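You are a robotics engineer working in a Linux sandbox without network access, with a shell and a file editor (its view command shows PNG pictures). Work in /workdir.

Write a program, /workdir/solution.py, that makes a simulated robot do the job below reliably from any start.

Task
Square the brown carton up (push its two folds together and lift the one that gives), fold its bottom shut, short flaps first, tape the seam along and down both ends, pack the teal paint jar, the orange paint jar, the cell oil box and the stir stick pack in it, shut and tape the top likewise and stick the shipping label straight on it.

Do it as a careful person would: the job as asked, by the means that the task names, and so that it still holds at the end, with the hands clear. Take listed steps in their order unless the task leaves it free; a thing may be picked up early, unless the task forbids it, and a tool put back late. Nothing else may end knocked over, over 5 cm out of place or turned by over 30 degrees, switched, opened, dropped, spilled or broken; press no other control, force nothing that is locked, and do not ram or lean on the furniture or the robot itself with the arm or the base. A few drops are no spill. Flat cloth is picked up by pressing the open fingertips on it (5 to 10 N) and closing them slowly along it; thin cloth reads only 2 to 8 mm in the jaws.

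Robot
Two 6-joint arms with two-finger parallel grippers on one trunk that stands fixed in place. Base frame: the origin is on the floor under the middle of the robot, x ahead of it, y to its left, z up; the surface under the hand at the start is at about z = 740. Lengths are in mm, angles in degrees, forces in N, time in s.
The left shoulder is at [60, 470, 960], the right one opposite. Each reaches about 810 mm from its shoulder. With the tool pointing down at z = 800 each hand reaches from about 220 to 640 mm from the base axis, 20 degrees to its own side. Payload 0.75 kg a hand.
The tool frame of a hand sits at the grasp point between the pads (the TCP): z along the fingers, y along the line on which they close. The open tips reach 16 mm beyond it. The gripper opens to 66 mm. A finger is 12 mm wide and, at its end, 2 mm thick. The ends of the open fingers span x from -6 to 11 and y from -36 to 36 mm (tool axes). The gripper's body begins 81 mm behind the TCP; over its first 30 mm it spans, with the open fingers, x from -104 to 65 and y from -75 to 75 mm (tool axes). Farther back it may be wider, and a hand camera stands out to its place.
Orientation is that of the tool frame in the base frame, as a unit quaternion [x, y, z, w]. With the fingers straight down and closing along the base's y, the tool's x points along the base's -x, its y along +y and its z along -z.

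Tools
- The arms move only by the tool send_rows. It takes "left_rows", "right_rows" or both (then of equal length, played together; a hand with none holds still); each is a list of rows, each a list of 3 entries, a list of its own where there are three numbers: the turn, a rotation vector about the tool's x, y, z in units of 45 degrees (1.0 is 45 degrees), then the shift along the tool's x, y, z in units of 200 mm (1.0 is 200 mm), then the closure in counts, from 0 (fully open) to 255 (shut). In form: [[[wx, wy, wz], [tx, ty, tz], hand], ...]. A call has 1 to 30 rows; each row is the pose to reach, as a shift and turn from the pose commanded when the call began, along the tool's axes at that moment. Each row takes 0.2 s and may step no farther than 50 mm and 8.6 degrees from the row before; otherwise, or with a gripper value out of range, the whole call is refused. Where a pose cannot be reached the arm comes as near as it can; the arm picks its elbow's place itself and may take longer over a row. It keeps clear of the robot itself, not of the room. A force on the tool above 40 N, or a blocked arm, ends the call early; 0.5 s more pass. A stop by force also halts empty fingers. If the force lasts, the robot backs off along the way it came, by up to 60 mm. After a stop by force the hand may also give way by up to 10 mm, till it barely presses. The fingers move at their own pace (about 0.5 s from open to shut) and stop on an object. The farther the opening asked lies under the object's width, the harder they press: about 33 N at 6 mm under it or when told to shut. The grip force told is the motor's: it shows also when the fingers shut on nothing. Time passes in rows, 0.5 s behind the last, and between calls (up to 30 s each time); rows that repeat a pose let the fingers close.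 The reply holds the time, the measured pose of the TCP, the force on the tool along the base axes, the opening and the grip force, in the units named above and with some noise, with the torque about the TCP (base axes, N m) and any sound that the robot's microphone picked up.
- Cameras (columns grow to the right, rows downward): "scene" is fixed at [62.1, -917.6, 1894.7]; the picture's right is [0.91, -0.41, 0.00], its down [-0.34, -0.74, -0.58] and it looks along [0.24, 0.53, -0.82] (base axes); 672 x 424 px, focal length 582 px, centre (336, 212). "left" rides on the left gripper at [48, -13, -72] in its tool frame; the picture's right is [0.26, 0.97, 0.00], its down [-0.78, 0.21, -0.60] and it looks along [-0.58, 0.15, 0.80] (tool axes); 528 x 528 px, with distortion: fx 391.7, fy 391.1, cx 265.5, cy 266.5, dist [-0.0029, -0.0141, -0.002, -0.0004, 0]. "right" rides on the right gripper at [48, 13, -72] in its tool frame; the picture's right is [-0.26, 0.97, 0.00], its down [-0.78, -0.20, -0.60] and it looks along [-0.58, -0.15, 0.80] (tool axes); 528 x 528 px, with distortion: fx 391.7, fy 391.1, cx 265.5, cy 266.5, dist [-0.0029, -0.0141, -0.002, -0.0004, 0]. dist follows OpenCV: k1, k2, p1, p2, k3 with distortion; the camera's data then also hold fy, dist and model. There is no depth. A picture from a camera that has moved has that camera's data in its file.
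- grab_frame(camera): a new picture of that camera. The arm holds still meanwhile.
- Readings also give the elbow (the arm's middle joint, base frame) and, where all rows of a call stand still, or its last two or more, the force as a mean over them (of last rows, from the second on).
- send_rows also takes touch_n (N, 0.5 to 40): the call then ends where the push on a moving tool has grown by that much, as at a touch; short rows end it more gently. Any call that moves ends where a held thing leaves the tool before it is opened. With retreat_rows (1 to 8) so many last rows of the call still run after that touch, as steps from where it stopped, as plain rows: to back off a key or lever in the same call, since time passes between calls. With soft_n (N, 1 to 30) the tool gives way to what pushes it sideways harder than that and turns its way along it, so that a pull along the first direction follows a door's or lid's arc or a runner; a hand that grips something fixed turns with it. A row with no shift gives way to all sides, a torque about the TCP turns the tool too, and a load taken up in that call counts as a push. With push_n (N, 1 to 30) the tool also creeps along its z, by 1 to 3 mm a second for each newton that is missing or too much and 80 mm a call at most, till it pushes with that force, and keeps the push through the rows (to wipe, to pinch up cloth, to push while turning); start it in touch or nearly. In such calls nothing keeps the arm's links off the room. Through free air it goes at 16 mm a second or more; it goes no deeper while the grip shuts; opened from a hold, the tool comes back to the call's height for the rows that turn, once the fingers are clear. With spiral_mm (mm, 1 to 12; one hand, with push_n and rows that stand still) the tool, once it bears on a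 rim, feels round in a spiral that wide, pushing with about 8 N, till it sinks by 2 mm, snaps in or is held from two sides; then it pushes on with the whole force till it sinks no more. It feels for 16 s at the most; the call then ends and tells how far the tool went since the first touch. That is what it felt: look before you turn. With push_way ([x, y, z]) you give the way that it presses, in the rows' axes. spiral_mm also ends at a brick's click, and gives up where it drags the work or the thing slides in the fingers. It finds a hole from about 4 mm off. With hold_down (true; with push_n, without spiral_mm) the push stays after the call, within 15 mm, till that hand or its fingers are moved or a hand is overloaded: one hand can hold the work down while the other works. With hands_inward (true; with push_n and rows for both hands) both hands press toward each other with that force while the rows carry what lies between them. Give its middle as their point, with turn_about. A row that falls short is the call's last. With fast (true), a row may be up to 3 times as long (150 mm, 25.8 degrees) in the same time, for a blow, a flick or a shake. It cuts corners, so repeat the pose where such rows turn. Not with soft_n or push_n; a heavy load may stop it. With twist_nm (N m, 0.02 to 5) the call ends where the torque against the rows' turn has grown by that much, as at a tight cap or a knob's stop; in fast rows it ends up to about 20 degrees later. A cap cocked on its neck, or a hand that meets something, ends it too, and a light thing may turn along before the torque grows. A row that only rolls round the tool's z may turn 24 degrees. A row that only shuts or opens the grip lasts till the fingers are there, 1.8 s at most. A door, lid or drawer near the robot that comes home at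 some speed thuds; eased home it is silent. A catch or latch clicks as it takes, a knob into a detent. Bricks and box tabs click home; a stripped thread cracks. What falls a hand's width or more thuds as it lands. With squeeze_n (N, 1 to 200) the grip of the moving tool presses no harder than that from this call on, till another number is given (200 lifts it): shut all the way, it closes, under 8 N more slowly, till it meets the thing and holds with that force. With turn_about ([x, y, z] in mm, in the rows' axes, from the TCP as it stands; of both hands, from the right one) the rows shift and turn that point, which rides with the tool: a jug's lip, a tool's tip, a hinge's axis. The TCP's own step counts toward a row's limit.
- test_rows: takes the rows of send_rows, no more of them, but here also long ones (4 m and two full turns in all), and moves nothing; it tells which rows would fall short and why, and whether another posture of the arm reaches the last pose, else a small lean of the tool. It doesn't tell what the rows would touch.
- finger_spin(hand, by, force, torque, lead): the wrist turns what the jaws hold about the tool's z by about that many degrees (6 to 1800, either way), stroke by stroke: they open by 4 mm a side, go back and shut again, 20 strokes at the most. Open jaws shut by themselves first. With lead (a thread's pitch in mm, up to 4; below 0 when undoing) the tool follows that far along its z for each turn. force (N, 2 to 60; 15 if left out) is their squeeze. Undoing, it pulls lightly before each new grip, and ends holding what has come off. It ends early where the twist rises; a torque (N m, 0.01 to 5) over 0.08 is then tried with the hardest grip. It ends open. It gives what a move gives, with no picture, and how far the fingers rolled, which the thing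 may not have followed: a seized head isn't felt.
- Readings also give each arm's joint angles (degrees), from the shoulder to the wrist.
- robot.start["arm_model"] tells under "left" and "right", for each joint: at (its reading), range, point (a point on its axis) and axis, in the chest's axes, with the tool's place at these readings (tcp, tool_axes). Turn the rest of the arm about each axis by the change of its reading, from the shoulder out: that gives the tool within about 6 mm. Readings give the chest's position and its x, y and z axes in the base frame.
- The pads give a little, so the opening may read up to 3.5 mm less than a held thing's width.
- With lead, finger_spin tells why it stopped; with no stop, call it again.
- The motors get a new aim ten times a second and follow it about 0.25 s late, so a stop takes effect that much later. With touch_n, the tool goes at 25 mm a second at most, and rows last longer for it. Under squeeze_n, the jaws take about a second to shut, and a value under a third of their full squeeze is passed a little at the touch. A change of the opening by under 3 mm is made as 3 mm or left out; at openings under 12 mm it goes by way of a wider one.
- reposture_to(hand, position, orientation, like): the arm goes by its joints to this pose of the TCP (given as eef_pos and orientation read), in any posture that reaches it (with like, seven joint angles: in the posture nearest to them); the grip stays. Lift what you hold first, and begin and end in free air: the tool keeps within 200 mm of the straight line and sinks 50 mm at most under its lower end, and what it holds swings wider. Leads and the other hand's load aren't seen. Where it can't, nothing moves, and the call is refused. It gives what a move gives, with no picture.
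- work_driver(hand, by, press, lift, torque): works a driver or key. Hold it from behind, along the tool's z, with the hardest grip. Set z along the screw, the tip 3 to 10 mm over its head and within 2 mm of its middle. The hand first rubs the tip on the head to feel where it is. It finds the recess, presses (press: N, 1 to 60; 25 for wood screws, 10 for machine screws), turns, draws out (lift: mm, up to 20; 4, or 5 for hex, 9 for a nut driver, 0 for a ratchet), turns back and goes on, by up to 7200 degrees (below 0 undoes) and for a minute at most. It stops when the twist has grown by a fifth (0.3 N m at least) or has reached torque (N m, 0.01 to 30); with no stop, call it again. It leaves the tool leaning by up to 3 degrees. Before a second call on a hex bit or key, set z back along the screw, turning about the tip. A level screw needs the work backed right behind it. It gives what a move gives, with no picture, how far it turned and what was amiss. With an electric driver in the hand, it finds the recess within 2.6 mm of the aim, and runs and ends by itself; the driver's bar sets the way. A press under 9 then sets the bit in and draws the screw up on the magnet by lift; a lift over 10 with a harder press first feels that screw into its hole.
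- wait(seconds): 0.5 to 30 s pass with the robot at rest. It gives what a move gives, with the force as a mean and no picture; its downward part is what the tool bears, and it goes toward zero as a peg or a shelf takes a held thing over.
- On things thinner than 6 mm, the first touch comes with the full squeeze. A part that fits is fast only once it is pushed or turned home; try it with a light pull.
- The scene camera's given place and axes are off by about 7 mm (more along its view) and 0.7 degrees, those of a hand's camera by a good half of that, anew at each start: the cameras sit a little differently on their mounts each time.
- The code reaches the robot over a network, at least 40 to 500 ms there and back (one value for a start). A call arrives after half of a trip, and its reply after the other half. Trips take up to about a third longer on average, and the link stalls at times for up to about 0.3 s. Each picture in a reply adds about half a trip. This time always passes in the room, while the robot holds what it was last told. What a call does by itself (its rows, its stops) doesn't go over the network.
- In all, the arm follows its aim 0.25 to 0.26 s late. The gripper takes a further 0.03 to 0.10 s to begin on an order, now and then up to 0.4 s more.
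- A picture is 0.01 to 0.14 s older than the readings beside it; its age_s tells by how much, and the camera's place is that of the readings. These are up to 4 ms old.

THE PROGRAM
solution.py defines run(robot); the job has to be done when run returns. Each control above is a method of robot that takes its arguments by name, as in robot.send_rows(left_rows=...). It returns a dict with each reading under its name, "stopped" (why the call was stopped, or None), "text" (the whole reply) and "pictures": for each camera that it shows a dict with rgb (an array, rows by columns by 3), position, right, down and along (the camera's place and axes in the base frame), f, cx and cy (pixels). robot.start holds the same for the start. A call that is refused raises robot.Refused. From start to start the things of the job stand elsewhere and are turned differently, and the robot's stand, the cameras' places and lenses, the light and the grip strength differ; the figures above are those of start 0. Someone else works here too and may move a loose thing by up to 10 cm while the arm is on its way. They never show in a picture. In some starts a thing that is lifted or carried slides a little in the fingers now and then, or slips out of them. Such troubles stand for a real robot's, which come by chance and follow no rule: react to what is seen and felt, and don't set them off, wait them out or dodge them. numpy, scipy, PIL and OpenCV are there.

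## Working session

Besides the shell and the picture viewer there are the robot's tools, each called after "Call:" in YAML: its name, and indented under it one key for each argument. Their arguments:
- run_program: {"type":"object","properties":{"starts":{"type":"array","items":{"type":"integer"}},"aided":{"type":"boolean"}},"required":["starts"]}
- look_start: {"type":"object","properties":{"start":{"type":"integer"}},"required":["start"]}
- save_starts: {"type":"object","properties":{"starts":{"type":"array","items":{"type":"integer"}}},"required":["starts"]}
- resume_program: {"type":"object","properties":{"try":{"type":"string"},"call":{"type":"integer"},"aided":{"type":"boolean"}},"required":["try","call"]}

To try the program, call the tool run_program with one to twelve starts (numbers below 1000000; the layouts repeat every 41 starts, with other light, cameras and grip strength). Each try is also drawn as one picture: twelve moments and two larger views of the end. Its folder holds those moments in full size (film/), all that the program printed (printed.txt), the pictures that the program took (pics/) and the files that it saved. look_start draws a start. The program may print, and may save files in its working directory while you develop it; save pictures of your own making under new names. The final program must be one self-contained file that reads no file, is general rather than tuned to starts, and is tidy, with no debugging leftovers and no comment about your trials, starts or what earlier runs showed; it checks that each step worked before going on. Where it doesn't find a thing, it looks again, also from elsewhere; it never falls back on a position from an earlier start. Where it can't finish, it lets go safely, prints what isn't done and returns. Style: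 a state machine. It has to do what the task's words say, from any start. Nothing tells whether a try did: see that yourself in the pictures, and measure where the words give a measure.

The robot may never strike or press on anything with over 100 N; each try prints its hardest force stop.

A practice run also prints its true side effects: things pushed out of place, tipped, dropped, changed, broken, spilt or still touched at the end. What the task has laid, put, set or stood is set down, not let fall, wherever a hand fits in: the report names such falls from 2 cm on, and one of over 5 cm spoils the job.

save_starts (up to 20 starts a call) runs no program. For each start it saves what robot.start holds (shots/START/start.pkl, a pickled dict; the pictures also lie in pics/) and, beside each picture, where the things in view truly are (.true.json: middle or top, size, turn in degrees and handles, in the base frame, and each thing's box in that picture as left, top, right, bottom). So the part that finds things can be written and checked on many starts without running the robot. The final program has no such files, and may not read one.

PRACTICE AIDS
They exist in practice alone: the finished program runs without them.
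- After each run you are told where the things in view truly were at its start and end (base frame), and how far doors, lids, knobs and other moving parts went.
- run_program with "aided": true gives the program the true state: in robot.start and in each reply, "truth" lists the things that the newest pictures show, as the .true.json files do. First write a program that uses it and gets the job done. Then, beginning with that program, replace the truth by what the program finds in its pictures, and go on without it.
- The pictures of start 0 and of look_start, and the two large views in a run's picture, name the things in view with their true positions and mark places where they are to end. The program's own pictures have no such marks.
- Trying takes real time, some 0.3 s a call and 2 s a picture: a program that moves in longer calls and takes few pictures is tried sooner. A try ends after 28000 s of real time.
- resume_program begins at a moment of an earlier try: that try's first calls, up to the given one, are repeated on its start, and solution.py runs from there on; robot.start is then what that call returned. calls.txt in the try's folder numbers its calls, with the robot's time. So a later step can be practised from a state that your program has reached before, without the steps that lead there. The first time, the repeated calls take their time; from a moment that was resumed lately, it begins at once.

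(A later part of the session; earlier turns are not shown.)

Call:
run_program:
  starts: [399,395,338,339,340,341,342,343,344,364,372,373]

```text
start 399: the program ran to its end; ended at 1955 s after 1023 calls; force stops 0; side effects: none; picture: runs/158_start399/film.png
truly, at the start (base frame, mm): brown carton middle [552.0, -200.0, 742.0], turned -103.0 degrees; teal paint jar middle [508.0, 110.0, 769.0], turned -93.0 degrees; brown carton inside top [509.0, -190.0, 818.0], turned -103.0 degrees; orange paint jar middle [502.0, 10.0, 769.0], turned -93.0 degrees; cell oil box middle [409.0, 131.0, 766.0], turned -93.0 degrees; stir stick pack middle [403.0, 28.0, 761.0], turned -93.0 degrees; shipping label middle [614.0, 79.0, 815.0], turned -79.0 degrees; brown carton back bottom flap middle [433.0, -326.0, 751.0], turned to 0.0 degrees (shut 90.0, open 0.0); brown carton front bottom flap middle [466.0, -180.0, 742.0], turned to 0.0 degrees (shut 90.0, open 0.0); brown carton left bottom flap middle [476.0, -151.0, 748.0], turned to 0.0 degrees (shut 90.0, open 0.0); order board middle [450.0, 63.0, 744.0], turned -93.0 degrees; brown carton back wall middle [519.0, -346.0, 751.0], turned to 178.0 degrees (shut 90.0, open 0.0); brown carton left wall middle [559.0, -170.0, 748.0], turned to 2.0 degrees (shut 90.0, open 0.0); brown carton left top flap middle [642.0, -189.0, 748.0], turned to 0.0 degrees (shut 90.0, open 0.0); brown carton back top flap middle [606.0, -365.0, 751.0], turned to 0.0 degrees (shut 90.0, open 0.0); brown carton front top flap middle [639.0, -219.0, 742.0], turned to 0.0 degrees (shut 90.0, open 0.0)
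truly, at the end (base frame, mm): brown carton middle [473.0, -133.0, 792.0], turned -38.0 degrees; shipping label middle [448.0, -166.0, 845.0], turned -127.0 degrees; brown carton back top flap middle [407.0, -228.0, 843.0], turned to 90.3 degrees (shut 90.0, open 0.0); brown carton right top flap middle [481.0, -239.0, 837.0], turned to 93.1 degrees (shut 90.0, open 0.0); brown carton back wall middle [383.0, -258.0, 792.0], turned to 92.5 degrees (shut 90.0, open 0.0); brown carton right wall middle [512.0, -261.0, 792.0], turned to 87.5 degrees (shut 90.0, open 0.0); red tape gun middle [553.0, -570.0, 777.0], turned -21.0 degrees; brown carton front top flap middle [450.0, -163.0, 843.0], turned to 90.3 degrees (shut 90.0, open 0.0); brown carton left top flap middle [375.0, -152.0, 839.0], turned to 90.8 degrees (shut 90.0, open 0.0); tape gun board middle [548.0, -571.0, 744.0], turned -112.0 degrees
truly, parts that move: brown carton back bottom flap turns from 90 (shut) to 0 (open) degrees: 0 at the start, -16.1 to 90.5 on the way, 89.9 at the end; brown carton front bottom flap turns from 90 (shut) to 0 (open) degrees: 0 at the start, -2.2 to 90.4 on the way, 90 at the end; brown carton left bottom flap turns from 90 (shut) to 0 (open) degrees: 0 at the start, 0 to 162 on the way, 89.7 at the end; brown carton back wall turns from 90 (shut) to 0 (open) degrees: 178 at the start, 45 to 178 on the way, 92.5 at the end; brown carton left wall turns from 90 (shut) to 0 (open) degrees: 2 at the start, 2 to 135 on the way, 87.5 at the end; brown carton left top flap turns from 90 (shut) to 0 (open) degrees: 0 at the start, 0 to 158.9 on the way, 90.8 at the end; brown carton back top flap turns from 90 (shut) to 0 (open) degrees: 0 at the start, -1.8 to 90.4 on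 the way, 90.3 at the end; brown carton front top flap turns from 90 (shut) to 0 (open) degrees: 0 at the start, -7.2 to 90.4 on the way, 90.3 at the end
turn over: out of the right arm's reach

start 395: the program ran to its end; ended at 2207 s after 1140 calls; force stops 4, the hardest at 47 N; side effects: order board was pushed out of place; picture: runs/158_start395/film.png
truly, at the start (base frame, mm): teal paint jar middle [430.0, 126.0, 769.0], turned -98.0 degrees; brown carton inside top [319.0, -248.0, 818.0], turned -96.0 degrees; orange paint jar middle [416.0, 27.0, 769.0], turned -98.0 degrees; cell oil box middle [333.0, 155.0, 766.0], turned -98.0 degrees; stir stick pack middle [319.0, 53.0, 761.0], turned -98.0 degrees; shipping label middle [542.0, 1.0, 815.0], turned -89.0 degrees; brown carton back top flap middle [437.0, -410.0, 751.0], turned to 0.0 degrees (shut 90.0, open 0.0); order board middle [369.0, 84.0, 744.0], turned -98.0 degrees; brown carton front top flap middle [452.0, -261.0, 742.0], turned to 0.0 degrees (shut 90.0, open 0.0); brown carton back wall middle [348.0, -401.0, 751.0], turned to 178.0 degrees (shut 90.0, open 0.0); brown carton left top flap middle [451.0, -231.0, 748.0], turned to 0.0 degrees (shut 90.0, open 0.0); brown carton left wall middle [366.0, -222.0, 748.0], turned to 2.0 degrees (shut 90.0, open 0.0); brown carton back bottom flap middle [260.0, -392.0, 751.0], turned to 0.0 degrees (shut 90.0, open 0.0); label feeder middle [568.0, 2.0, 777.0], turned -89.0 degrees; brown carton front bottom flap middle [275.0, -243.0, 742.0], turned to 0.0 degrees (shut 90.0, open 0.0); red tape gun middle [449.0, -611.0, 777.0], turned -8.0 degrees
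truly, at the end (base frame, mm): brown carton middle [448.0, -227.0, 792.0], turned -88.0 degrees; teal paint jar middle [415.0, -233.0, 764.0], turned -99.0 degrees; cell oil box middle [336.0, -208.0, 767.0], turned -84.0 degrees; stir stick pack middle [394.0, -181.0, 788.0], turned 3.0 degrees; shipping label middle [542.0, 1.0, 815.0], turned -89.0 degrees; brown carton right top flap middle [374.0, -301.0, 847.0], turned to 78.6 degrees (shut 90.0, open 0.0); brown carton back top flap middle [295.0, -237.0, 882.0], turned to -0.3 degrees (shut 90.0, open 0.0); brown carton front top flap middle [449.0, -227.0, 881.0], turned to 0.0 degrees (shut 90.0, open 0.0); brown carton right wall middle [376.0, -339.0, 793.0], turned to 88.6 degrees (shut 90.0, open 0.0); red tape gun middle [455.0, -609.0, 777.0], turned -8.0 degrees; brown carton left top flap middle [370.0, -157.0, 861.0], turned to 55.7 degrees (shut 90.0, open 0.0); brown carton back wall middle [295.0, -237.0, 793.0], turned to 91.4 degrees (shut 90.0, open 0.0); tape gun board middle [449.0, -620.0, 744.0], turned -100.0 degrees
truly, parts that move: brown carton back top flap turns from 90 (shut) to 0 (open) degrees: 0 at the start, -1.5 to 3.3 on the way, -0.3 at the end; brown carton front top flap turns from 90 (shut) to 0 (open) degrees: 0 at the start, -1.5 to 4.4 on the way, 0 at the end; brown carton back wall turns from 90 (shut) to 0 (open) degrees: 178 at the start, 45 to 178 on the way, 91.4 at the end; brown carton left top flap turns from 90 (shut) to 0 (open) degrees: 0 at the start, 0 to 96.7 on the way, 55.7 at the end; brown carton left wall turns from 90 (shut) to 0 (open) degrees: 2 at the start, 2 to 135 on the way, 88.6 at the end; brown carton back bottom flap turns from 90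 (shut) to 0 (open) degrees: 0 at the start, -17.7 to 90.6 on the way, 90.3 at the end; brown carton front bottom flap turns from 90 (shut) to 0 (open) degrees: 0 at the start, -2 to 90.5 on the way, 89.7 at the end; brown carton left bottom flap turns from 90 (shut) to 0 (open) degrees: 0 at the start, 0 to 160.2 on the way, 89.7 at the end
pack cell oil: the cell oil box seems to have moved
fold top short flaps: stopped in row 1 (right hand): the force on the tool passed its limit at 41 N (the readings are from after the stop); the commanded pose is now the measured one
fold top short flaps: a short flap does not go in far enough
fold top short flaps: a short flap does not go in far enough
fold top short flaps: stopped in row 1 (right hand): the force on the tool passed its limit at 47 N (the readings are from after the stop); the commanded pose is now the measured one
fold top short flaps: stopped in row 1 (right hand): the force on the tool passed its limit at 44 N (the readings are from after the stop); the commanded pose is now the measured one
fold top short flaps: stopped in row 1 (right hand): the force on the tool passed its limit at 46 N (the readings are from after the stop); the commanded pose is now the measured one
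not done: fold top short flaps, fold top long flaps, tape top, stick label, check label, press label, restore board

start 338: the program ran to its end; ended at 1872 s after 1133 calls; force stops 1, the hardest at 40 N; side effects: kit oil was dropped, not set down; cell oil box was let fall 14 cm into its place; picture: runs/158_start338/film.png
truly, at the start (base frame, mm): brown carton middle [395.0, -99.0, 742.0], turned -103.0 degrees; teal paint jar middle [437.0, 214.0, 769.0], turned -93.0 degrees; brown carton inside top [351.0, -89.0, 818.0], turned -103.0 degrees; orange paint jar middle [432.0, 114.0, 769.0], turned -93.0 degrees; cell oil box middle [338.0, 233.0, 766.0], turned -93.0 degrees; stir stick pack middle [333.0, 131.0, 761.0], turned -93.0 degrees; shipping label middle [546.0, 94.0, 815.0], turned -105.0 degrees; brown carton left bottom flap middle [318.0, -51.0, 748.0], turned to 0.0 degrees (shut 90.0, open 0.0); brown carton left wall middle [401.0, -70.0, 748.0], turned to 2.0 degrees (shut 90.0, open 0.0); brown carton front bottom flap middle [308.0, -80.0, 742.0], turned to 0.0 degrees (shut 90.0, open 0.0); brown carton left top flap middle [484.0, -88.0, 748.0], turned to 0.0 degrees (shut 90.0, open 0.0); brown carton back bottom flap middle [275.0, -226.0, 751.0], turned to 0.0 degrees (shut 90.0, open 0.0); brown carton front top flap middle [481.0, -118.0, 742.0], turned to 0.0 degrees (shut 90.0, open 0.0); brown carton back wall middle [362.0, -245.0, 751.0], turned to 178.0 degrees (shut 90.0, open 0.0); brown carton right bottom flap middle [273.0, -256.0, 744.0], turned to -0.0 degrees (shut 90.0, open 0.0); brown carton right wall middle [355.0, -275.0, 744.0], turned to 2.0 degrees (shut 90.0, open 0.0)
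truly, at the end (base frame, mm): brown carton middle [446.0, -182.0, 792.0], turned -77.0 degrees; teal paint jar middle [420.0, -206.0, 767.0], turned -85.0 degrees; cell oil box middle [356.0, -165.0, 767.0], turned 149.0 degrees; stir stick pack middle [378.0, -155.0, 800.0], turned 16.0 degrees; shipping label middle [546.0, 94.0, 815.0], turned -105.0 degrees; brown carton back top flap middle [297.0, -221.0, 882.0], turned to -0.9 degrees (shut 90.0, open 0.0); brown carton right top flap middle [387.0, -269.0, 834.0], turned to 98.5 degrees (shut 90.0, open 0.0); red tape gun middle [436.0, -502.0, 777.0], turned 11.0 degrees; brown carton right wall middle [396.0, -305.0, 793.0], turned to 88.5 degrees (shut 90.0, open 0.0); brown carton front top flap middle [446.0, -182.0, 881.0], turned to 0.5 degrees (shut 90.0, open 0.0); tape gun board middle [429.0, -511.0, 744.0], turned -81.0 degrees; brown carton back wall middle [297.0, -221.0, 793.0], turned to 91.5 degrees (shut 90.0, open 0.0); brown carton left top flap middle [356.0, -131.0, 855.0], turned to 65.4 degrees (shut 90.0, open 0.0)
truly, parts that move: brown carton left bottom flap turns from 90 (shut) to 0 (open) degrees: 0 at the start, 0 to 156.2 on the way, 89.7 at the end; brown carton left wall turns from 90 (shut) to 0 (open) degrees: 2 at the start, 2 to 135 on the way, 88.5 at the end; brown carton front bottom flap turns from 90 (shut) to 0 (open) degrees: 0 at the start, -2.7 to 90.4 on the way, 89.7 at the end; brown carton left top flap turns from 90 (shut) to 0 (open) degrees: 0 at the start, 0 to 109.8 on the way, 65.4 at the end; brown carton back bottom flap turns from 90 (shut) to 0 (open) degrees: 0 at the start, -17.2 to 90.5 on the way, 89.7 at the end; brown carton front top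 flap turns from 90 (shut) to 0 (open) degrees: 0 at the start, -2.4 to 3.4 on the way, 0.5 at the end; brown carton back wall turns from 90 (shut) to 0 (open) degrees: 178 at the start, 45 to 178 on the way, 91.5 at the end; brown carton right bottom flap turns from 90 (shut) to 0 (open) degrees: -0 at the start, -0 to 168.2 on the way, 89.7 at the end
pack cell oil: stopped in row 7 (right hand): the held thing left the tool; the commanded pose is now the measured one
fold top short flaps: a short flap does not go in far enough
fold top short flaps: a short flap does not go in far enough
fold top short flaps: a short flap does not go in far enough
fold top short flaps: stopped in row 1 (right hand): the force on the tool passed its limit at 40 N (the readings are from after the stop); the commanded pose is now the measured one
fold top short flaps: a short flap does not go in far enough
fold top short flaps: a short flap does not go in far enough
not done: fold top short flaps, fold top long flaps, tape top, stick label, check label, press label, restore board

start 339: the program ran to its end; ended at 1892 s after 896 calls; force stops 0; side effects: none; picture: runs/158_start339/film.png
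truly, at the start (base frame, mm): brown carton middle [384.0, -130.0, 742.0], turned -94.0 degrees; teal paint jar middle [420.0, 173.0, 769.0], turned -90.0 degrees; brown carton inside top [339.0, -127.0, 818.0], turned -94.0 degrees; orange paint jar middle [420.0, 73.0, 769.0], turned -90.0 degrees; cell oil box middle [320.0, 188.0, 766.0], turned -90.0 degrees; stir stick pack middle [320.0, 85.0, 761.0], turned -90.0 degrees; shipping label middle [554.0, 53.0, 815.0], turned -90.0 degrees; brown carton back wall middle [374.0, -279.0, 751.0], turned to 178.0 degrees (shut 90.0, open 0.0); order board middle [365.0, 123.0, 744.0], turned -90.0 degrees; brown carton back top flap middle [463.0, -285.0, 751.0], turned to 0.0 degrees (shut 90.0, open 0.0); brown carton right wall middle [372.0, -310.0, 744.0], turned to 2.0 degrees (shut 90.0, open 0.0); brown carton back bottom flap middle [285.0, -273.0, 751.0], turned to 0.0 degrees (shut 90.0, open 0.0); brown carton left wall middle [386.0, -100.0, 748.0], turned to 2.0 degrees (shut 90.0, open 0.0); brown carton right top flap middle [457.0, -315.0, 744.0], turned to -0.0 degrees (shut 90.0, open 0.0); brown carton front top flap middle [473.0, -136.0, 742.0], turned to 0.0 degrees (shut 90.0, open 0.0); brown carton left top flap middle [471.0, -105.0, 748.0], turned to 0.0 degrees (shut 90.0, open 0.0)
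truly, at the end (base frame, mm): brown carton middle [404.0, -103.0, 792.0], turned -37.0 degrees; shipping label middle [378.0, -137.0, 845.0], turned -127.0 degrees; red tape gun middle [441.0, -570.0, 777.0], turned 2.0 degrees; brown carton back top flap middle [336.0, -196.0, 843.0], turned to 90.5 degrees (shut 90.0, open 0.0); brown carton right top flap middle [413.0, -207.0, 835.0], turned to 95.7 degrees (shut 90.0, open 0.0); tape gun board middle [440.0, -577.0, 744.0], turned -90.0 degrees; brown carton back wall middle [313.0, -227.0, 792.0], turned to 90.9 degrees (shut 90.0, open 0.0); brown carton right wall middle [444.0, -229.0, 792.0], turned to 89.1 degrees (shut 90.0, open 0.0); brown carton front top flap middle [381.0, -133.0, 843.0], turned to 90.6 degrees (shut 90.0, open 0.0)
truly, parts that move: brown carton back wall turns from 90 (shut) to 0 (open) degrees: 178 at the start, 45 to 178 on the way, 90.9 at the end; brown carton back top flap turns from 90 (shut) to 0 (open) degrees: 0 at the start, -1.1 to 90.6 on the way, 90.5 at the end; brown carton right wall turns from 90 (shut) to 0 (open) degrees: 2 at the start, 2 to 135 on the way, 89.1 at the end; brown carton back bottom flap turns from 90 (shut) to 0 (open) degrees: 0 at the start, -18.1 to 90.8 on the way, 90 at the end; brown carton left wall turns from 90 (shut) to 0 (open) degrees: 2 at the start, 2 to 135 on the way, 89.1 at the end; brown carton right top flap turns from 90 (shut) to 0 (open) degrees: -0 at the start, -0 to 164.7 on the way, 95.7 at the end; brown carton front top flap turns from 90 (shut) to 0 (open) degrees: 0 at the start, -1.7 to 90.8 on the way, 90.6 at the end; brown carton left top flap turns from 90 (shut) to 0 (open) degrees: 0 at the start, 0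 to 158.8 on the way, 96.4 at the end

start 340: the program ran to its end; ended at 2091 s after 947 calls; force stops 0; side effects: none; picture: runs/158_start340/film.png
truly, at the start (base frame, mm): brown carton middle [348.0, -226.0, 742.0], turned -88.0 degrees; teal paint jar middle [386.0, -53.0, 769.0], turned 173.0 degrees; brown carton inside top [304.0, -227.0, 818.0], turned -88.0 degrees; orange paint jar middle [287.0, -40.0, 769.0], turned 173.0 degrees; cell oil box middle [413.0, 45.0, 766.0], turned 173.0 degrees; stir stick pack middle [311.0, 57.0, 761.0], turned 173.0 degrees; shipping label middle [544.0, -8.0, 815.0], turned -74.0 degrees; order board middle [343.0, 8.0, 744.0], turned 173.0 degrees; brown carton back wall middle [352.0, -376.0, 751.0], turned to 178.0 degrees (shut 90.0, open 0.0); brown carton back top flap middle [441.0, -373.0, 751.0], turned to 0.0 degrees (shut 90.0, open 0.0); brown carton left wall middle [348.0, -196.0, 748.0], turned to 2.0 degrees (shut 90.0, open 0.0); brown carton front top flap middle [437.0, -224.0, 742.0], turned to 0.0 degrees (shut 90.0, open 0.0); brown carton left top flap middle [433.0, -194.0, 748.0], turned to 0.0 degrees (shut 90.0, open 0.0); brown carton right wall middle [353.0, -406.0, 744.0], turned to 2.0 degrees (shut 90.0, open 0.0); brown carton back bottom flap middle [264.0, -378.0, 751.0], turned to 0.0 degrees (shut 90.0, open 0.0); brown carton right top flap middle [438.0, -404.0, 744.0], turned to -0.0 degrees (shut 90.0, open 0.0)
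truly, at the end (base frame, mm): brown carton middle [410.0, -192.0, 792.0], turned -40.0 degrees; shipping label middle [383.0, -222.0, 845.0], turned -127.0 degrees; brown carton right top flap middle [414.0, -296.0, 836.0], turned to 94.4 degrees (shut 90.0, open 0.0); brown carton back top flap middle [337.0, -282.0, 843.0], turned to 90.5 degrees (shut 90.0, open 0.0); brown carton right wall middle [443.0, -320.0, 792.0], turned to 89.3 degrees (shut 90.0, open 0.0); brown carton back wall middle [313.0, -311.0, 792.0], turned to 90.7 degrees (shut 90.0, open 0.0); brown carton front top flap middle [385.0, -221.0, 843.0], turned to 90.6 degrees (shut 90.0, open 0.0); brown carton left top flap middle [309.0, -207.0, 835.0], turned to 95.6 degrees (shut 90.0, open 0.0); red tape gun middle [459.0, -661.0, 777.0], turned 16.0 degrees; tape gun board middle [457.0, -671.0, 744.0], turned -77.0 degrees
truly, parts that move: brown carton back wall turns from 90 (shut) to 0 (open) degrees: 178 at the start, 45 to 178 on the way, 90.7 at the end; brown carton back top flap turns from 90 (shut) to 0 (open) degrees: 0 at the start, -1.4 to 90.6 on the way, 90.5 at the end; brown carton left wall turns from 90 (shut) to 0 (open) degrees: 2 at the start, 2 to 135 on the way, 89.3 at the end; brown carton front top flap turns from 90 (shut) to 0 (open) degrees: 0 at the start, -1.5 to 90.7 on the way, 90.6 at the end; brown carton left top flap turns from 90 (shut) to 0 (open) degrees: 0 at the start, 0 to 162.8 on the way, 95.6 at the end; brown carton right wall turns from 90 (shut) to 0 (open) degrees: 2 at the start, 2 to 135 on the way, 89.3 at the end; brown carton back bottom flap turns from 90 (shut) to 0 (open) degrees: 0 at the start, -17 to 90.9 on the way, 90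 at the end; brown carton right top flap turns from 90 (shut) to 0 (open) degrees: -0 at the start, -0 to 163.4 on the way, 94.4 at the end

start 341: the program ran to its end; ended at 1598 s after 935 calls; force stops 0; side effects: none; picture: runs/158_start341/film.png
truly, at the start (base frame, mm): brown carton middle [475.0, -192.0, 742.0], turned -118.0 degrees; teal paint jar middle [349.0, 12.0, 769.0], turned 95.0 degrees; brown carton inside top [436.0, -171.0, 818.0], turned -118.0 degrees; orange paint jar middle [341.0, 112.0, 769.0], turned 95.0 degrees; cell oil box middle [450.0, 5.0, 766.0], turned 95.0 degrees; stir stick pack middle [441.0, 108.0, 761.0], turned 95.0 degrees; shipping label middle [603.0, 102.0, 815.0], turned -110.0 degrees; brown carton front bottom flap middle [397.0, -150.0, 742.0], turned to 0.0 degrees (shut 90.0, open 0.0); brown carton back bottom flap middle [325.0, -281.0, 751.0], turned to 0.0 degrees (shut 90.0, open 0.0); brown carton left bottom flap middle [415.0, -125.0, 748.0], turned to 0.0 degrees (shut 90.0, open 0.0); order board middle [400.0, 66.0, 744.0], turned 95.0 degrees; brown carton back wall middle [403.0, -324.0, 751.0], turned to 178.0 degrees (shut 90.0, open 0.0); brown carton left wall middle [489.0, -165.0, 748.0], turned to 2.0 degrees (shut 90.0, open 0.0); brown carton left top flap middle [564.0, -206.0, 748.0], turned to 0.0 degrees (shut 90.0, open 0.0); brown carton front top flap middle [553.0, -234.0, 742.0], turned to 0.0 degrees (shut 90.0, open 0.0); brown carton back top flap middle [481.0, -366.0, 751.0], turned to 0.0 degrees (shut 90.0, open 0.0)
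truly, at the end (base frame, mm): brown carton middle [463.0, -140.0, 792.0], turned -38.0 degrees; shipping label middle [437.0, -174.0, 845.0], turned -128.0 degrees; brown carton back top flap middle [392.0, -231.0, 843.0], turned to 90.5 degrees (shut 90.0, open 0.0); brown carton right top flap middle [471.0, -243.0, 837.0], turned to 92.8 degrees (shut 90.0, open 0.0); red tape gun middle [480.0, -569.0, 777.0], turned 1.0 degrees; brown carton back wall middle [369.0, -261.0, 792.0], turned to 89.9 degrees (shut 90.0, open 0.0); tape gun board middle [473.0, -577.0, 744.0], turned -92.0 degrees; brown carton front top flap middle [440.0, -171.0, 843.0], turned to 90.5 degrees (shut 90.0, open 0.0); brown carton left top flap middle [362.0, -159.0, 837.0], turned to 92.5 degrees (shut 90.0, open 0.0)
truly, parts that move: brown carton front bottom flap turns from 90 (shut) to 0 (open) degrees: 0 at the start, -1.9 to 90.5 on the way, 90 at the end; brown carton back bottom flap turns from 90 (shut) to 0 (open) degrees: 0 at the start, -17.7 to 90.5 on the way, 90 at the end; brown carton left bottom flap turns from 90 (shut) to 0 (open) degrees: 0 at the start, 0 to 162 on the way, 89.7 at the end; brown carton back wall turns from 90 (shut) to 0 (open) degrees: 178 at the start, 45 to 178 on the way, 89.9 at the end; brown carton left wall turns from 90 (shut) to 0 (open) degrees: 2 at the start, 2 to 135 on the way, 90.1 at the end; brown carton left top flap turns from 90 (shut) to 0 (open) degrees: 0 at the start, 0 to 160.6 on the way, 92.5 at the end; brown carton front top flap turns from 90 (shut) to 0 (open) degrees: 0 at the start, -1.3 to 90.5 on the way, 90.5 at the end; brown carton back top flap turns from 90 (shut) to 0 (open) degrees: 0 at the start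, -1.3 to 90.5 on the way, 90.5 at the end

start 342: the program ran to its end; ended at 1560 s after 913 calls; force stops 0; side effects: none; picture: runs/158_start342/film.png
truly, at the start (base frame, mm): brown carton middle [401.0, -186.0, 742.0], turned -87.0 degrees; teal paint jar middle [439.0, 43.0, 769.0], turned -164.0 degrees; brown carton inside top [356.0, -189.0, 818.0], turned -87.0 degrees; orange paint jar middle [342.0, 16.0, 769.0], turned -164.0 degrees; cell oil box middle [426.0, 144.0, 766.0], turned -164.0 degrees; stir stick pack middle [327.0, 116.0, 761.0], turned -164.0 degrees; shipping label middle [565.0, 31.0, 815.0], turned -103.0 degrees; brown carton left bottom flap middle [314.0, -161.0, 748.0], turned to 0.0 degrees (shut 90.0, open 0.0); brown carton front bottom flap middle [312.0, -191.0, 742.0], turned to 0.0 degrees (shut 90.0, open 0.0); brown carton left wall middle [399.0, -156.0, 748.0], turned to 2.0 degrees (shut 90.0, open 0.0); brown carton left top flap middle [484.0, -151.0, 748.0], turned to 0.0 degrees (shut 90.0, open 0.0); brown carton front top flap middle [489.0, -180.0, 742.0], turned to 0.0 degrees (shut 90.0, open 0.0); brown carton back bottom flap middle [321.0, -341.0, 751.0], turned to 0.0 degrees (shut 90.0, open 0.0); order board middle [376.0, 83.0, 744.0], turned -164.0 degrees; brown carton back wall middle [410.0, -335.0, 751.0], turned to 178.0 degrees (shut 90.0, open 0.0); brown carton back top flap middle [498.0, -330.0, 751.0], turned to 0.0 degrees (shut 90.0, open 0.0)
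truly, at the end (base frame, mm): brown carton middle [410.0, -128.0, 792.0], turned -39.0 degrees; shipping label middle [386.0, -159.0, 845.0], turned -127.0 degrees; red tape gun middle [438.0, -586.0, 777.0], turned 11.0 degrees; brown carton back top flap middle [341.0, -221.0, 843.0], turned to 90.4 degrees (shut 90.0, open 0.0); tape gun board middle [431.0, -595.0, 744.0], turned -82.0 degrees; brown carton right wall middle [447.0, -256.0, 792.0], turned to 88.4 degrees (shut 90.0, open 0.0); brown carton front top flap middle [387.0, -158.0, 843.0], turned to 90.4 degrees (shut 90.0, open 0.0); brown carton left top flap middle [311.0, -146.0, 837.0], turned to 92.6 degrees (shut 90.0, open 0.0)
truly, parts that move: brown carton left bottom flap turns from 90 (shut) to 0 (open) degrees: 0 at the start, 0 to 158.4 on the way, 89.7 at the end; brown carton front bottom flap turns from 90 (shut) to 0 (open) degrees: 0 at the start, -2.1 to 90.4 on the way, 90 at the end; brown carton left wall turns from 90 (shut) to 0 (open) degrees: 2 at the start, 2 to 135 on the way, 88.4 at the end; brown carton left top flap turns from 90 (shut) to 0 (open) degrees: 0 at the start, 0 to 161.9 on the way, 92.6 at the end; brown carton front top flap turns from 90 (shut) to 0 (open) degrees: 0 at the start, -1.4 to 90.5 on the way, 90.4 at the end; brown carton back bottom flap turns from 90 (shut) to 0 (open) degrees: 0 at the start, -17.8 to 90.5 on the way, 90 at the end; brown carton back wall turns from 90 (shut) to 0 (open) degrees: 178 at the start, 45 to 178 on the way, 91.6 at the end; brown carton back top flap turns from 90 (shut) to 0 (open) degrees: 0 at the start, -0.9 to 90.5 on the way, 90.4 at the end

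start 343: the program ran to its end; ended at 1776 s after 1002 calls; force stops 0; side effects: none; picture: runs/158_start343/film.png
truly, at the start (base frame, mm): brown carton middle [367.0, -124.0, 742.0], turned -90.0 degrees; teal paint jar middle [408.0, 65.0, 769.0], turned 162.0 degrees; brown carton inside top [322.0, -125.0, 818.0], turned -90.0 degrees; orange paint jar middle [313.0, 95.0, 769.0], turned 162.0 degrees; cell oil box middle [453.0, 155.0, 766.0], turned 162.0 degrees; stir stick pack middle [355.0, 187.0, 761.0], turned 162.0 degrees; shipping label middle [570.0, 107.0, 815.0], turned -75.0 degrees; brown carton left wall middle [366.0, -94.0, 748.0], turned to 2.0 degrees (shut 90.0, open 0.0); brown carton left bottom flap middle [282.0, -95.0, 748.0], turned to 0.0 degrees (shut 90.0, open 0.0); brown carton front bottom flap middle [278.0, -125.0, 742.0], turned to 0.0 degrees (shut 90.0, open 0.0); brown carton left top flap middle [451.0, -94.0, 748.0], turned to 0.0 degrees (shut 90.0, open 0.0); brown carton front top flap middle [456.0, -124.0, 742.0], turned to 0.0 degrees (shut 90.0, open 0.0); order board middle [377.0, 132.0, 744.0], turned 162.0 degrees; brown carton back wall middle [368.0, -274.0, 751.0], turned to 178.0 degrees (shut 90.0, open 0.0); brown carton back bottom flap middle [279.0, -275.0, 751.0], turned to 0.0 degrees (shut 90.0, open 0.0); brown carton back top flap middle [456.0, -274.0, 751.0], turned to 0.0 degrees (shut 90.0, open 0.0)
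truly, at the end (base frame, mm): brown carton middle [406.0, -106.0, 792.0], turned -39.0 degrees; shipping label middle [376.0, -138.0, 845.0], turned -128.0 degrees; red tape gun middle [483.0, -478.0, 777.0], turned 5.0 degrees; brown carton right top flap middle [411.0, -208.0, 836.0], turned to 95.5 degrees (shut 90.0, open 0.0); tape gun board middle [469.0, -492.0, 744.0], turned -93.0 degrees; brown carton back top flap middle [333.0, -195.0, 843.0], turned to 90.6 degrees (shut 90.0, open 0.0); brown carton right wall middle [440.0, -233.0, 792.0], turned to 90.2 degrees (shut 90.0, open 0.0); brown carton back wall middle [308.0, -224.0, 792.0], turned to 89.8 degrees (shut 90.0, open 0.0); brown carton front top flap middle [382.0, -135.0, 843.0], turned to 90.6 degrees (shut 90.0, open 0.0)
truly, parts that move: brown carton left wall turns from 90 (shut) to 0 (open) degrees: 2 at the start, 2 to 135 on the way, 90.2 at the end; brown carton left bottom flap turns from 90 (shut) to 0 (open) degrees: 0 at the start, 0 to 158.3 on the way, 89.7 at the end; brown carton front bottom flap turns from 90 (shut) to 0 (open) degrees: 0 at the start, -3.4 to 90.8 on the way, 90 at the end; brown carton left top flap turns from 90 (shut) to 0 (open) degrees: 0 at the start, 0 to 159.9 on the way, 94.6 at the end; brown carton front top flap turns from 90 (shut) to 0 (open) degrees: 0 at the start, -1.1 to 90.7 on the way, 90.6 at the end; brown carton back wall turns from 90 (shut) to 0 (open) degrees: 178 at the start, 45 to 178 on the way, 89.8 at the end; brown carton back bottom flap turns from 90 (shut) to 0 (open) degrees: 0 at the start, -16.9 to 90.7 on the way, 90 at the end; brown carton back top flap turns from 90 (shut) to 0 (open) degrees: 0 at the start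, -1.5 to 90.7 on the way, 90.6 at the end
square up: the opened carton is not to be seen

start 344: the program ran to its end; ended at 1710 s after 968 calls; force stops 0; side effects: none; picture: runs/158_start344/film.png
truly, at the start (base frame, mm): brown carton middle [467.0, -153.0, 742.0], turned -79.0 degrees; teal paint jar middle [484.0, 148.0, 769.0], turned -104.0 degrees; brown carton inside top [424.0, -161.0, 818.0], turned -79.0 degrees; orange paint jar middle [460.0, 51.0, 769.0], turned -104.0 degrees; cell oil box middle [391.0, 187.0, 766.0], turned -104.0 degrees; stir stick pack middle [366.0, 87.0, 761.0], turned -104.0 degrees; shipping label middle [603.0, 58.0, 815.0], turned -96.0 degrees; order board middle [419.0, 113.0, 744.0], turned -104.0 degrees; brown carton left bottom flap middle [378.0, -140.0, 748.0], turned to 0.0 degrees (shut 90.0, open 0.0); brown carton front bottom flap middle [380.0, -170.0, 742.0], turned to 0.0 degrees (shut 90.0, open 0.0); brown carton left wall middle [462.0, -123.0, 748.0], turned to 2.0 degrees (shut 90.0, open 0.0); label feeder middle [628.0, 55.0, 777.0], turned -96.0 degrees; brown carton back bottom flap middle [409.0, -317.0, 751.0], turned to 0.0 degrees (shut 90.0, open 0.0); brown carton left top flap middle [545.0, -107.0, 748.0], turned to 0.0 degrees (shut 90.0, open 0.0); brown carton front top flap middle [555.0, -136.0, 742.0], turned to 0.0 degrees (shut 90.0, open 0.0); brown carton right bottom flap middle [419.0, -346.0, 744.0], turned to -0.0 degrees (shut 90.0, open 0.0)
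truly, at the end (base frame, mm): brown carton middle [452.0, -99.0, 792.0], turned -36.0 degrees; shipping label middle [432.0, -137.0, 845.0], turned -125.0 degrees; brown carton back top flap middle [390.0, -196.0, 843.0], turned to 90.3 degrees (shut 90.0, open 0.0); red tape gun middle [522.0, -522.0, 777.0], turned 15.0 degrees; brown carton right top flap middle [465.0, -205.0, 836.0], turned to 94.4 degrees (shut 90.0, open 0.0); brown carton back wall middle [368.0, -227.0, 792.0], turned to 92.3 degrees (shut 90.0, open 0.0); tape gun board middle [520.0, -532.0, 744.0], turned -78.0 degrees; brown carton right wall middle [497.0, -226.0, 792.0], turned to 87.7 degrees (shut 90.0, open 0.0); brown carton front top flap middle [430.0, -130.0, 843.0], turned to 90.3 degrees (shut 90.0, open 0.0); brown carton left top flap middle [355.0, -122.0, 839.0], turned to 90.5 degrees (shut 90.0, open 0.0)
truly, parts that move: brown carton left bottom flap turns from 90 (shut) to 0 (open) degrees: 0 at the start, 0 to 161.2 on the way, 89.7 at the end; brown carton front bottom flap turns from 90 (shut) to 0 (open) degrees: 0 at the start, -2.1 to 90.4 on the way, 90 at the end; brown carton left wall turns from 90 (shut) to 0 (open) degrees: 2 at the start, 2 to 135 on the way, 87.7 at the end; brown carton back bottom flap turns from 90 (shut) to 0 (open) degrees: 0 at the start, -19.5 to 90.5 on the way, 90 at the end; brown carton left top flap turns from 90 (shut) to 0 (open) degrees: 0 at the start, 0 to 157 on the way, 90.5 at the end; brown carton front top flap turns from 90 (shut) to 0 (open) degrees: 0 at the start, -1.4 to 90.4 on the way, 90.3 at the end; brown carton right bottom flap turns from 90 (shut) to 0 (open) degrees: -0 at the start, -0 to 168.3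 on the way, 89.7 at the end; brown carton right wall turns from 90 (shut) to 0 (open) degrees: 2 at the start, 2 to 135 on the way, 87.7 at the end

start 364: the program ran to its end; ended at 1689 s after 940 calls; force stops 0; side effects: none; picture: runs/158_start364/film.png
truly, at the start (base frame, mm): brown carton middle [406.0, -86.0, 742.0], turned -55.0 degrees; teal paint jar middle [413.0, 270.0, 769.0], turned -82.0 degrees; brown carton inside top [370.0, -111.0, 818.0], turned -55.0 degrees; orange paint jar middle [428.0, 171.0, 769.0], turned -82.0 degrees; cell oil box middle [312.0, 270.0, 766.0], turned -82.0 degrees; stir stick pack middle [327.0, 168.0, 761.0], turned -82.0 degrees; shipping label middle [580.0, 149.0, 815.0], turned -112.0 degrees; order board middle [366.0, 213.0, 744.0], turned -82.0 degrees; rumpled yellow t-shirt middle [607.0, 333.0, 776.0], its own corners (two of the hem, then the upper outer ends) [[607.0, 413.0, 742.0], [618.0, 340.0, 742.0], [515.0, 286.0, 741.0], [690.0, 388.0, 741.0]], the middle of its top edge [594.0, 251.0, 745.0], 19% lying open; label feeder middle [605.0, 139.0, 777.0], turned -112.0 degrees; brown carton left bottom flap middle [319.0, -109.0, 748.0], turned to 0.0 degrees (shut 90.0, open 0.0); brown carton left wall middle [389.0, -61.0, 748.0], turned to 2.0 degrees (shut 90.0, open 0.0); brown carton front bottom flap middle [333.0, -136.0, 742.0], turned to 0.0 degrees (shut 90.0, open 0.0); brown carton left top flap middle [459.0, -13.0, 748.0], turned to 0.0 degrees (shut 90.0, open 0.0); brown carton front top flap middle [480.0, -35.0, 742.0], turned to 0.0 degrees (shut 90.0, open 0.0); brown carton back bottom flap middle [418.0, -260.0, 751.0], turned to 0.0 degrees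 (shut 90.0, open 0.0)
truly, at the end (base frame, mm): shipping label middle [385.0, -141.0, 845.0], turned -130.0 degrees; red tape gun middle [438.0, -501.0, 777.0], turned 10.0 degrees; tape gun board middle [430.0, -513.0, 744.0], turned -83.0 degrees; brown carton right top flap middle [413.0, -213.0, 837.0], turned to 92.8 degrees (shut 90.0, open 0.0); brown carton back top flap middle [337.0, -199.0, 843.0], turned to 90.4 degrees (shut 90.0, open 0.0); brown carton back wall middle [312.0, -229.0, 792.0], turned to 91.2 degrees (shut 90.0, open 0.0); brown carton right wall middle [443.0, -237.0, 792.0], turned to 88.8 degrees (shut 90.0, open 0.0); rumpled yellow t-shirt middle [607.0, 333.0, 776.0], its own corners (two of the hem, then the upper outer ends) [[607.0, 413.0, 742.0], [618.0, 340.0, 742.0], [515.0, 286.0, 741.0], [690.0, 388.0, 741.0]], the middle of its top edge [594.0, 251.0, 745.0], 19% lying open; brown carton front top flap middle [384.0, -138.0, 843.0], turned to 90.5 degrees (shut 90.0, open 0.0)
truly, parts that move: brown carton left bottom flap turns from 90 (shut) to 0 (open) degrees: 0 at the start, 0 to 160.6 on the way, 89.7 at the end; brown carton left wall turns from 90 (shut) to 0 (open) degrees: 2 at the start, 2 to 135 on the way, 88.8 at the end; brown carton front bottom flap turns from 90 (shut) to 0 (open) degrees: 0 at the start, -2.2 to 90.6 on the way, 90 at the end; brown carton left top flap turns from 90 (shut) to 0 (open) degrees: 0 at the start, 0 to 159 on the way, 93 at the end; brown carton front top flap turns from 90 (shut) to 0 (open) degrees: 0 at the start, -1.8 to 90.6 on the way, 90.5 at the end; brown carton back bottom flap turns from 90 (shut) to 0 (open) degrees: 0 at the start, -16.5 to 90.8 on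 the way, 90 at the end; brown carton right bottom flap turns from 90 (shut) to 0 (open) degrees: -0 at the start, -0 to 168.5 on the way, 89.7 at the end; brown carton back top flap turns from 90 (shut) to 0 (open) degrees: 0 at the start, -1.2 to 90.5 on the way, 90.4 at the end
pack teal jar: the teal paint jar seems to have moved

start 372: the program ran to its end; ended at 1720 s after 1005 calls; force stops 0; side effects: none; picture: runs/158_start372/film.png
truly, at the start (base frame, mm): teal paint jar middle [379.0, 29.0, 769.0], turned 82.0 degrees; brown carton inside top [377.0, -193.0, 818.0], turned -100.0 degrees; orange paint jar middle [392.0, 128.0, 769.0], turned 82.0 degrees; cell oil box middle [476.0, 0.0, 766.0], turned 82.0 degrees; stir stick pack middle [490.0, 102.0, 761.0], turned 82.0 degrees; shipping label middle [611.0, 68.0, 815.0], turned -93.0 degrees; order board middle [440.0, 71.0, 744.0], turned 82.0 degrees; brown carton back wall middle [394.0, -348.0, 751.0], turned to 178.0 degrees (shut 90.0, open 0.0); brown carton back bottom flap middle [307.0, -332.0, 751.0], turned to 0.0 degrees (shut 90.0, open 0.0); brown carton right wall middle [388.0, -378.0, 744.0], turned to 2.0 degrees (shut 90.0, open 0.0); brown carton left wall middle [426.0, -171.0, 748.0], turned to 2.0 degrees (shut 90.0, open 0.0); brown carton back top flap middle [481.0, -364.0, 751.0], turned to 0.0 degrees (shut 90.0, open 0.0); brown carton front bottom flap middle [334.0, -185.0, 742.0], turned to 0.0 degrees (shut 90.0, open 0.0); brown carton right bottom flap middle [305.0, -363.0, 744.0], turned to -0.0 degrees (shut 90.0, open 0.0); brown carton left bottom flap middle [343.0, -156.0, 748.0], turned to 0.0 degrees (shut 90.0, open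 0.0); brown carton front top flap middle [508.0, -217.0, 742.0], turned to 0.0 degrees (shut 90.0, open 0.0)
truly, at the end (base frame, mm): brown carton middle [461.0, -136.0, 792.0], turned -40.0 degrees; shipping label middle [431.0, -166.0, 845.0], turned -129.0 degrees; brown carton back top flap middle [385.0, -222.0, 843.0], turned to 90.4 degrees (shut 90.0, open 0.0); brown carton right top flap middle [463.0, -237.0, 837.0], turned to 93.1 degrees (shut 90.0, open 0.0); brown carton back wall middle [360.0, -252.0, 792.0], turned to 89.2 degrees (shut 90.0, open 0.0); red tape gun middle [488.0, -608.0, 777.0], turned -5.0 degrees; brown carton right wall middle [492.0, -263.0, 792.0], turned to 90.8 degrees (shut 90.0, open 0.0); tape gun board middle [481.0, -614.0, 744.0], turned -98.0 degrees; brown carton front top flap middle [436.0, -165.0, 843.0], turned to 90.5 degrees (shut 90.0, open 0.0); brown carton left top flap middle [357.0, -150.0, 838.0], turned to 92.0 degrees (shut 90.0, open 0.0)
truly, parts that move: brown carton back wall turns from 90 (shut) to 0 (open) degrees: 178 at the start, 45 to 178 on the way, 89.2 at the end; brown carton back bottom flap turns from 90 (shut) to 0 (open) degrees: 0 at the start, -18.2 to 90.6 on the way, 90 at the end; brown carton right wall turns from 90 (shut) to 0 (open) degrees: 2 at the start, 2 to 135 on the way, 90.8 at the end; brown carton left wall turns from 90 (shut) to 0 (open) degrees: 2 at the start, 2 to 135 on the way, 90.8 at the end; brown carton back top flap turns from 90 (shut) to 0 (open) degrees: 0 at the start, -1.5 to 90.5 on the way, 90.4 at the end; brown carton front bottom flap turns from 90 (shut) to 0 (open) degrees: 0 at the start, -2.1 to 90.5 on the way, 90 at the end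; brown carton right bottom flap turns from 90 (shut) to 0 (open) degrees: -0 at the start, -0 to 167.9 on the way, 89.7 at the end; brown carton left bottom flap turns from 90 (shut) to 0 (open) degrees: 0 at the start, 0 to 158.4 on the way, 89.7 at the end
fold bottom short flaps: a short flap does not go in far enough

start 373: the program ran to its end; ended at 1867 s after 982 calls; force stops 0; side effects: none; picture: runs/158_start373/film.png
truly, at the start (base frame, mm): brown carton middle [414.0, -203.0, 742.0], turned -97.0 degrees; teal paint jar middle [340.0, 51.0, 769.0], turned 71.0 degrees; brown carton inside top [369.0, -197.0, 818.0], turned -97.0 degrees; orange paint jar middle [373.0, 145.0, 769.0], turned 71.0 degrees; cell oil box middle [429.0, 4.0, 766.0], turned 71.0 degrees; stir stick pack middle [463.0, 101.0, 761.0], turned 71.0 degrees; shipping label middle [606.0, 105.0, 815.0], turned -91.0 degrees; brown carton back top flap middle [483.0, -362.0, 751.0], turned to 0.0 degrees (shut 90.0, open 0.0); brown carton back wall middle [395.0, -351.0, 751.0], turned to 178.0 degrees (shut 90.0, open 0.0); brown carton right top flap middle [476.0, -392.0, 744.0], turned to -0.0 degrees (shut 90.0, open 0.0); brown carton right wall middle [391.0, -382.0, 744.0], turned to 2.0 degrees (shut 90.0, open 0.0); brown carton front top flap middle [502.0, -214.0, 742.0], turned to 0.0 degrees (shut 90.0, open 0.0); brown carton back bottom flap middle [307.0, -340.0, 751.0], turned to 0.0 degrees (shut 90.0, open 0.0); order board middle [408.0, 80.0, 744.0], turned 71.0 degrees; brown carton right bottom flap middle [307.0, -371.0, 744.0], turned to -0.0 degrees (shut 90.0, open 0.0); brown carton left top flap middle [502.0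, -183.0, 748.0], turned to 0.0 degrees (shut 90.0, open 0.0)
truly, at the end (base frame, mm): brown carton middle [457.0, -139.0, 792.0], turned -39.0 degrees; shipping label middle [429.0, -171.0, 845.0], turned -128.0 degrees; brown carton back top flap middle [386.0, -230.0, 843.0], turned to 90.4 degrees (shut 90.0, open 0.0); brown carton right top flap middle [462.0, -243.0, 838.0], turned to 91.1 degrees (shut 90.0, open 0.0); red tape gun middle [490.0, -562.0, 777.0], turned 18.0 degrees; brown carton back wall middle [362.0, -260.0, 792.0], turned to 91.2 degrees (shut 90.0, open 0.0); brown carton right wall middle [492.0, -267.0, 792.0], turned to 88.8 degrees (shut 90.0, open 0.0); tape gun board middle [487.0, -574.0, 744.0], turned -74.0 degrees; brown carton front top flap middle [433.0, -168.0, 843.0], turned to 90.4 degrees (shut 90.0, open 0.0); brown carton left top flap middle [357.0, -155.0, 838.0], turned to 92.3 degrees (shut 90.0, open 0.0)
truly, parts that move: brown carton back top flap turns from 90 (shut) to 0 (open) degrees: 0 at the start, -1.4 to 90.4 on the way, 90.4 at the end; brown carton back wall turns from 90 (shut) to 0 (open) degrees: 178 at the start, 45 to 178 on the way, 91.2 at the end; brown carton right top flap turns from 90 (shut) to 0 (open) degrees: -0 at the start, -0 to 161.7 on the way, 91.1 at the end; brown carton right wall turns from 90 (shut) to 0 (open) degrees: 2 at the start, 2 to 135 on the way, 88.8 at the end; brown carton front top flap turns from 90 (shut) to 0 (open) degrees: 0 at the start, -1.4 to 90.4 on the way, 90.4 at the end; brown carton back bottom flap turns from 90 (shut) to 0 (open) degrees: 0 at the start, -17.5 to 90.5 on the way, 90 at the end; brown carton right bottom flap turns from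 90 (shut) to 0 (open) degrees: -0 at the start, -0 to 166.6 on the way, 89.7 at the end; brown carton left top flap turns from 90 (shut) to 0 (open) degrees: 0 at the start, 0 to 165.5 on the way, 92.3 at the end
fold bottom short flaps: the flap is not held
```

```bash
cd /workdir; d=runs/158_start395; ls $d/pics | grep png | wc -l; grep -n "grab_frame" $d/calls.txt | sed -n '95,150p' | sed 's/^[0-9]*://' | cut -c1-60 | tr '\n' ';'; ls $d/pics | grep png | sed -n '95,150p' | tr '\n' ' '
```

```text
228
339 684.2 s grab_frame;340 684.6 s grab_frame;343 693.0 s grab_frame;355 722.0 s grab_frame;356 722.6 s grab_frame;357 723.1 s grab_frame;408 830.6 s grab_frame;411 842.1 s grab_frame;412 842.6 s grab_frame;414 845.8 s grab_frame;416 851.0 s grab_frame;418 854.0 s grab_frame;420 858.9 s grab_frame;421 859.4 s grab_frame;424 869.6 s grab_frame;425 870.1 s grab_frame;426 870.5 s grab_frame;445 925.8 s grab_frame;448 935.3 s grab_frame;449 935.8 s grab_frame;451 939.4 s grab_frame;452 939.8 s grab_frame;454 943.3 s grab_frame;456 945.2 s grab_frame;457 945.7 s grab_frame;459 949.3 s grab_frame;460 949.8 s grab_frame;463 955.5 s grab_frame;480 988.2 s grab_frame;481 988.7 s grab_frame;484 995.5 s grab_frame;501 1028.7 s grab_frame;503 1033.2 s grab_frame;504 1033.6 s grab_frame;506 1036.8 s grab_frame;508 1040.7 s grab_frame;509 1041.1 s grab_frame;511 1044.3 s grab_frame;512 1044.8 s grab_frame;516 1052.1 s grab_frame;533 1084.2 s grab_frame;534 1084.7 s grab_frame;537 1091.5 s grab_frame;554 1130.7 s grab_frame;556 1135.0 s grab_frame;557 1135.4 s grab_frame;559 1139.7 s grab_frame;561 1144.0 s grab_frame;562 1144.4 s grab_frame;564 1148.8 s grab_frame;565 1149.3 s grab_frame;568 1154.9 s grab_frame;585 1188.0 s grab_frame;586 1188.4 s grab_frame;589 1195.4 s grab_frame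;596 1213.2 s grab_frame;238_left.png 240_right.png 241_scene.png 244_right.png 245_scene.png 255_left.png 257_right.png 258_scene.png 260_left.png 261_scene.png 288_right.png 289_scene.png 340_left.png 343_right.png 344_scene.png 347_left.png 348_right.png 349_scene.png 364_left.png 367_right.png 368_scene.png 370_left.png 372_right.png 373_scene.png 375_right.png 376_scene.png 379_right.png 392_left.png 393_left.png 394_scene.png 447_left.png 450_right.png 451_scene.png 453_left.png 455_right.png 457_left.png 459_right.png 460_scene.png 463_left.png 464_right.png 465_scene.png 485_left.png 488_right.png 489_scene.png 491_left.png 492_scene.png 494_left.png 496_right.png 497_scene.png 499_left.png 500_scene.png 503_left.png 520_right.png 521_scene.png 524_right.png 541_right.png 
```

```bash
cd /workdir; d=runs/158_start395; ls $d/pics | grep png | sed -n '151,200p' | tr '\n' ' '; echo; d=runs/156_start354; ls $d/pics | grep png | sed -n '140,205p' | tr '\n' ' '; sed -n '585,660p' runs/158_start395/calls.txt | cut -c1-90 | tr '\n' ';'
```

```text
543_left.png 544_scene.png 546_left.png 548_right.png 549_scene.png 551_left.png 552_scene.png 556_left.png 573_right.png 574_scene.png 577_right.png 594_right.png 596_left.png 597_scene.png 599_left.png 601_right.png 602_scene.png 604_left.png 605_scene.png 608_left.png 625_right.png 626_scene.png 629_right.png 636_left.png 637_scene.png 639_left.png 641_right.png 642_scene.png 644_left.png 645_scene.png 649_left.png 667_right.png 668_scene.png 672_right.png 689_right.png 691_left.png 692_scene.png 694_left.png 696_right.png 697_scene.png 699_left.png 700_scene.png 709_left.png 711_right.png 712_scene.png 714_left.png 715_scene.png 719_left.png 736_right.png 737_scene.png 
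498_scene.png 500_left.png 501_scene.png 503_left.png 505_right.png 506_scene.png 508_left.png 509_scene.png 513_left.png 530_right.png 531_scene.png 535_right.png 552_right.png 554_left.png 555_scene.png 557_left.png 559_right.png 560_scene.png 562_left.png 563_scene.png 567_left.png 584_right.png 585_scene.png 588_right.png 605_right.png 607_left.png 608_scene.png 610_left.png 612_right.png 613_scene.png 615_left.png 616_scene.png 620_left.png 637_right.png 638_scene.png 641_right.png 648_left.png 649_scene.png 651_left.png 653_right.png 654_scene.png 656_left.png 657_scene.png 661_left.png 679_right.png 680_scene.png 684_right.png 702_right.png 704_left.png 705_scene.png 707_left.png 709_right.png 710_scene.png 712_left.png 713_scene.png 716_left.png 733_right.png 734_scene.png 737_right.png 754_right.png 756_left.png 758_right.png 759_scene.png 762_left.png 763_scene.png 790_right.png 585 1188.0 s grab_frame;586 1188.4 s grab_frame;587 1191.9 s send_rows;588 1195.1 s send_rows;589 1195.4 s grab_frame;590 1197.2 s send_rows;591 1198.7 s send_rows;592 1200.9 s send_rows;593 1205.0 s send_rows;594 1208.2 s send_rows;595 1212.8 s send_rows;596 1213.2 s grab_frame;597 1213.7 s grab_frame;598 1216.2 s send_rows;599 1216.5 s grab_frame;600 1220.6 s send_rows;601 1221.0 s grab_frame;602 1221.4 s grab_frame;603 1224.0 s send_rows;604 1224.4 s grab_frame;605 1224.9 s grab_frame;606 1228.5 s send_rows;607 1230.5 s send_rows;608 1231.7 s send_rows;609 1232.0 s grab_frame;610 1233.2 s send_rows;611 1234.2 s send_rows;612 1235.2 s send_rows;613 1236.6 s send_rows;614 1238.0 s send_rows;615 1240.4 s send_rows;616 1247.0 s send_rows;617 1249.3 s send_rows;618 1250.5 s send_rows;619 1251.5 s send_rows;620 1253.6 s send_rows;621 1255.0 s send_rows;622 1257.0 s send_rows;623 1259.0 s send_rows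;624 1265.9 s send_rows;625 1267.4 s send_rows;626 1271.0 s send_rows;627 1271.4 s grab_frame;628 1271.8 s grab_frame;629 1275.2 s send_rows;630 1278.4 s send_rows;631 1279.7 s send_rows;632 1280.1 s grab_frame;633 1281.3 s send_rows;634 1282.3 s send_rows;635 1283.4 s send_rows;636 1285.1 s send_rows;637 1286.5 s send_rows;638 1288.8 s send_rows;639 1295.6 s send_rows;640 1298.6 s send_rows;641 1302.2 s send_rows;642 1303.6 s send_rows;643 1304.6 s send_rows;644 1306.7 s send_rows;645 1308.3 s send_rows;646 1310.3 s send_rows;647 1312.8 s send_rows;648 1319.0 s send_rows;649 1319.3 s grab_frame;650 1323.9 s send_rows;651 1324.2 s grab_frame;652 1324.7 s grab_frame;653 1328.1 s send_rows;654 1328.4 s grab_frame;655 1332.4 s send_rows;656 1332.7 s grab_frame;657 1333.2 s grab_frame;658 1336.9 s send_rows;659 1337.2 s grab_frame;660 1337.7 s grab_frame;
```

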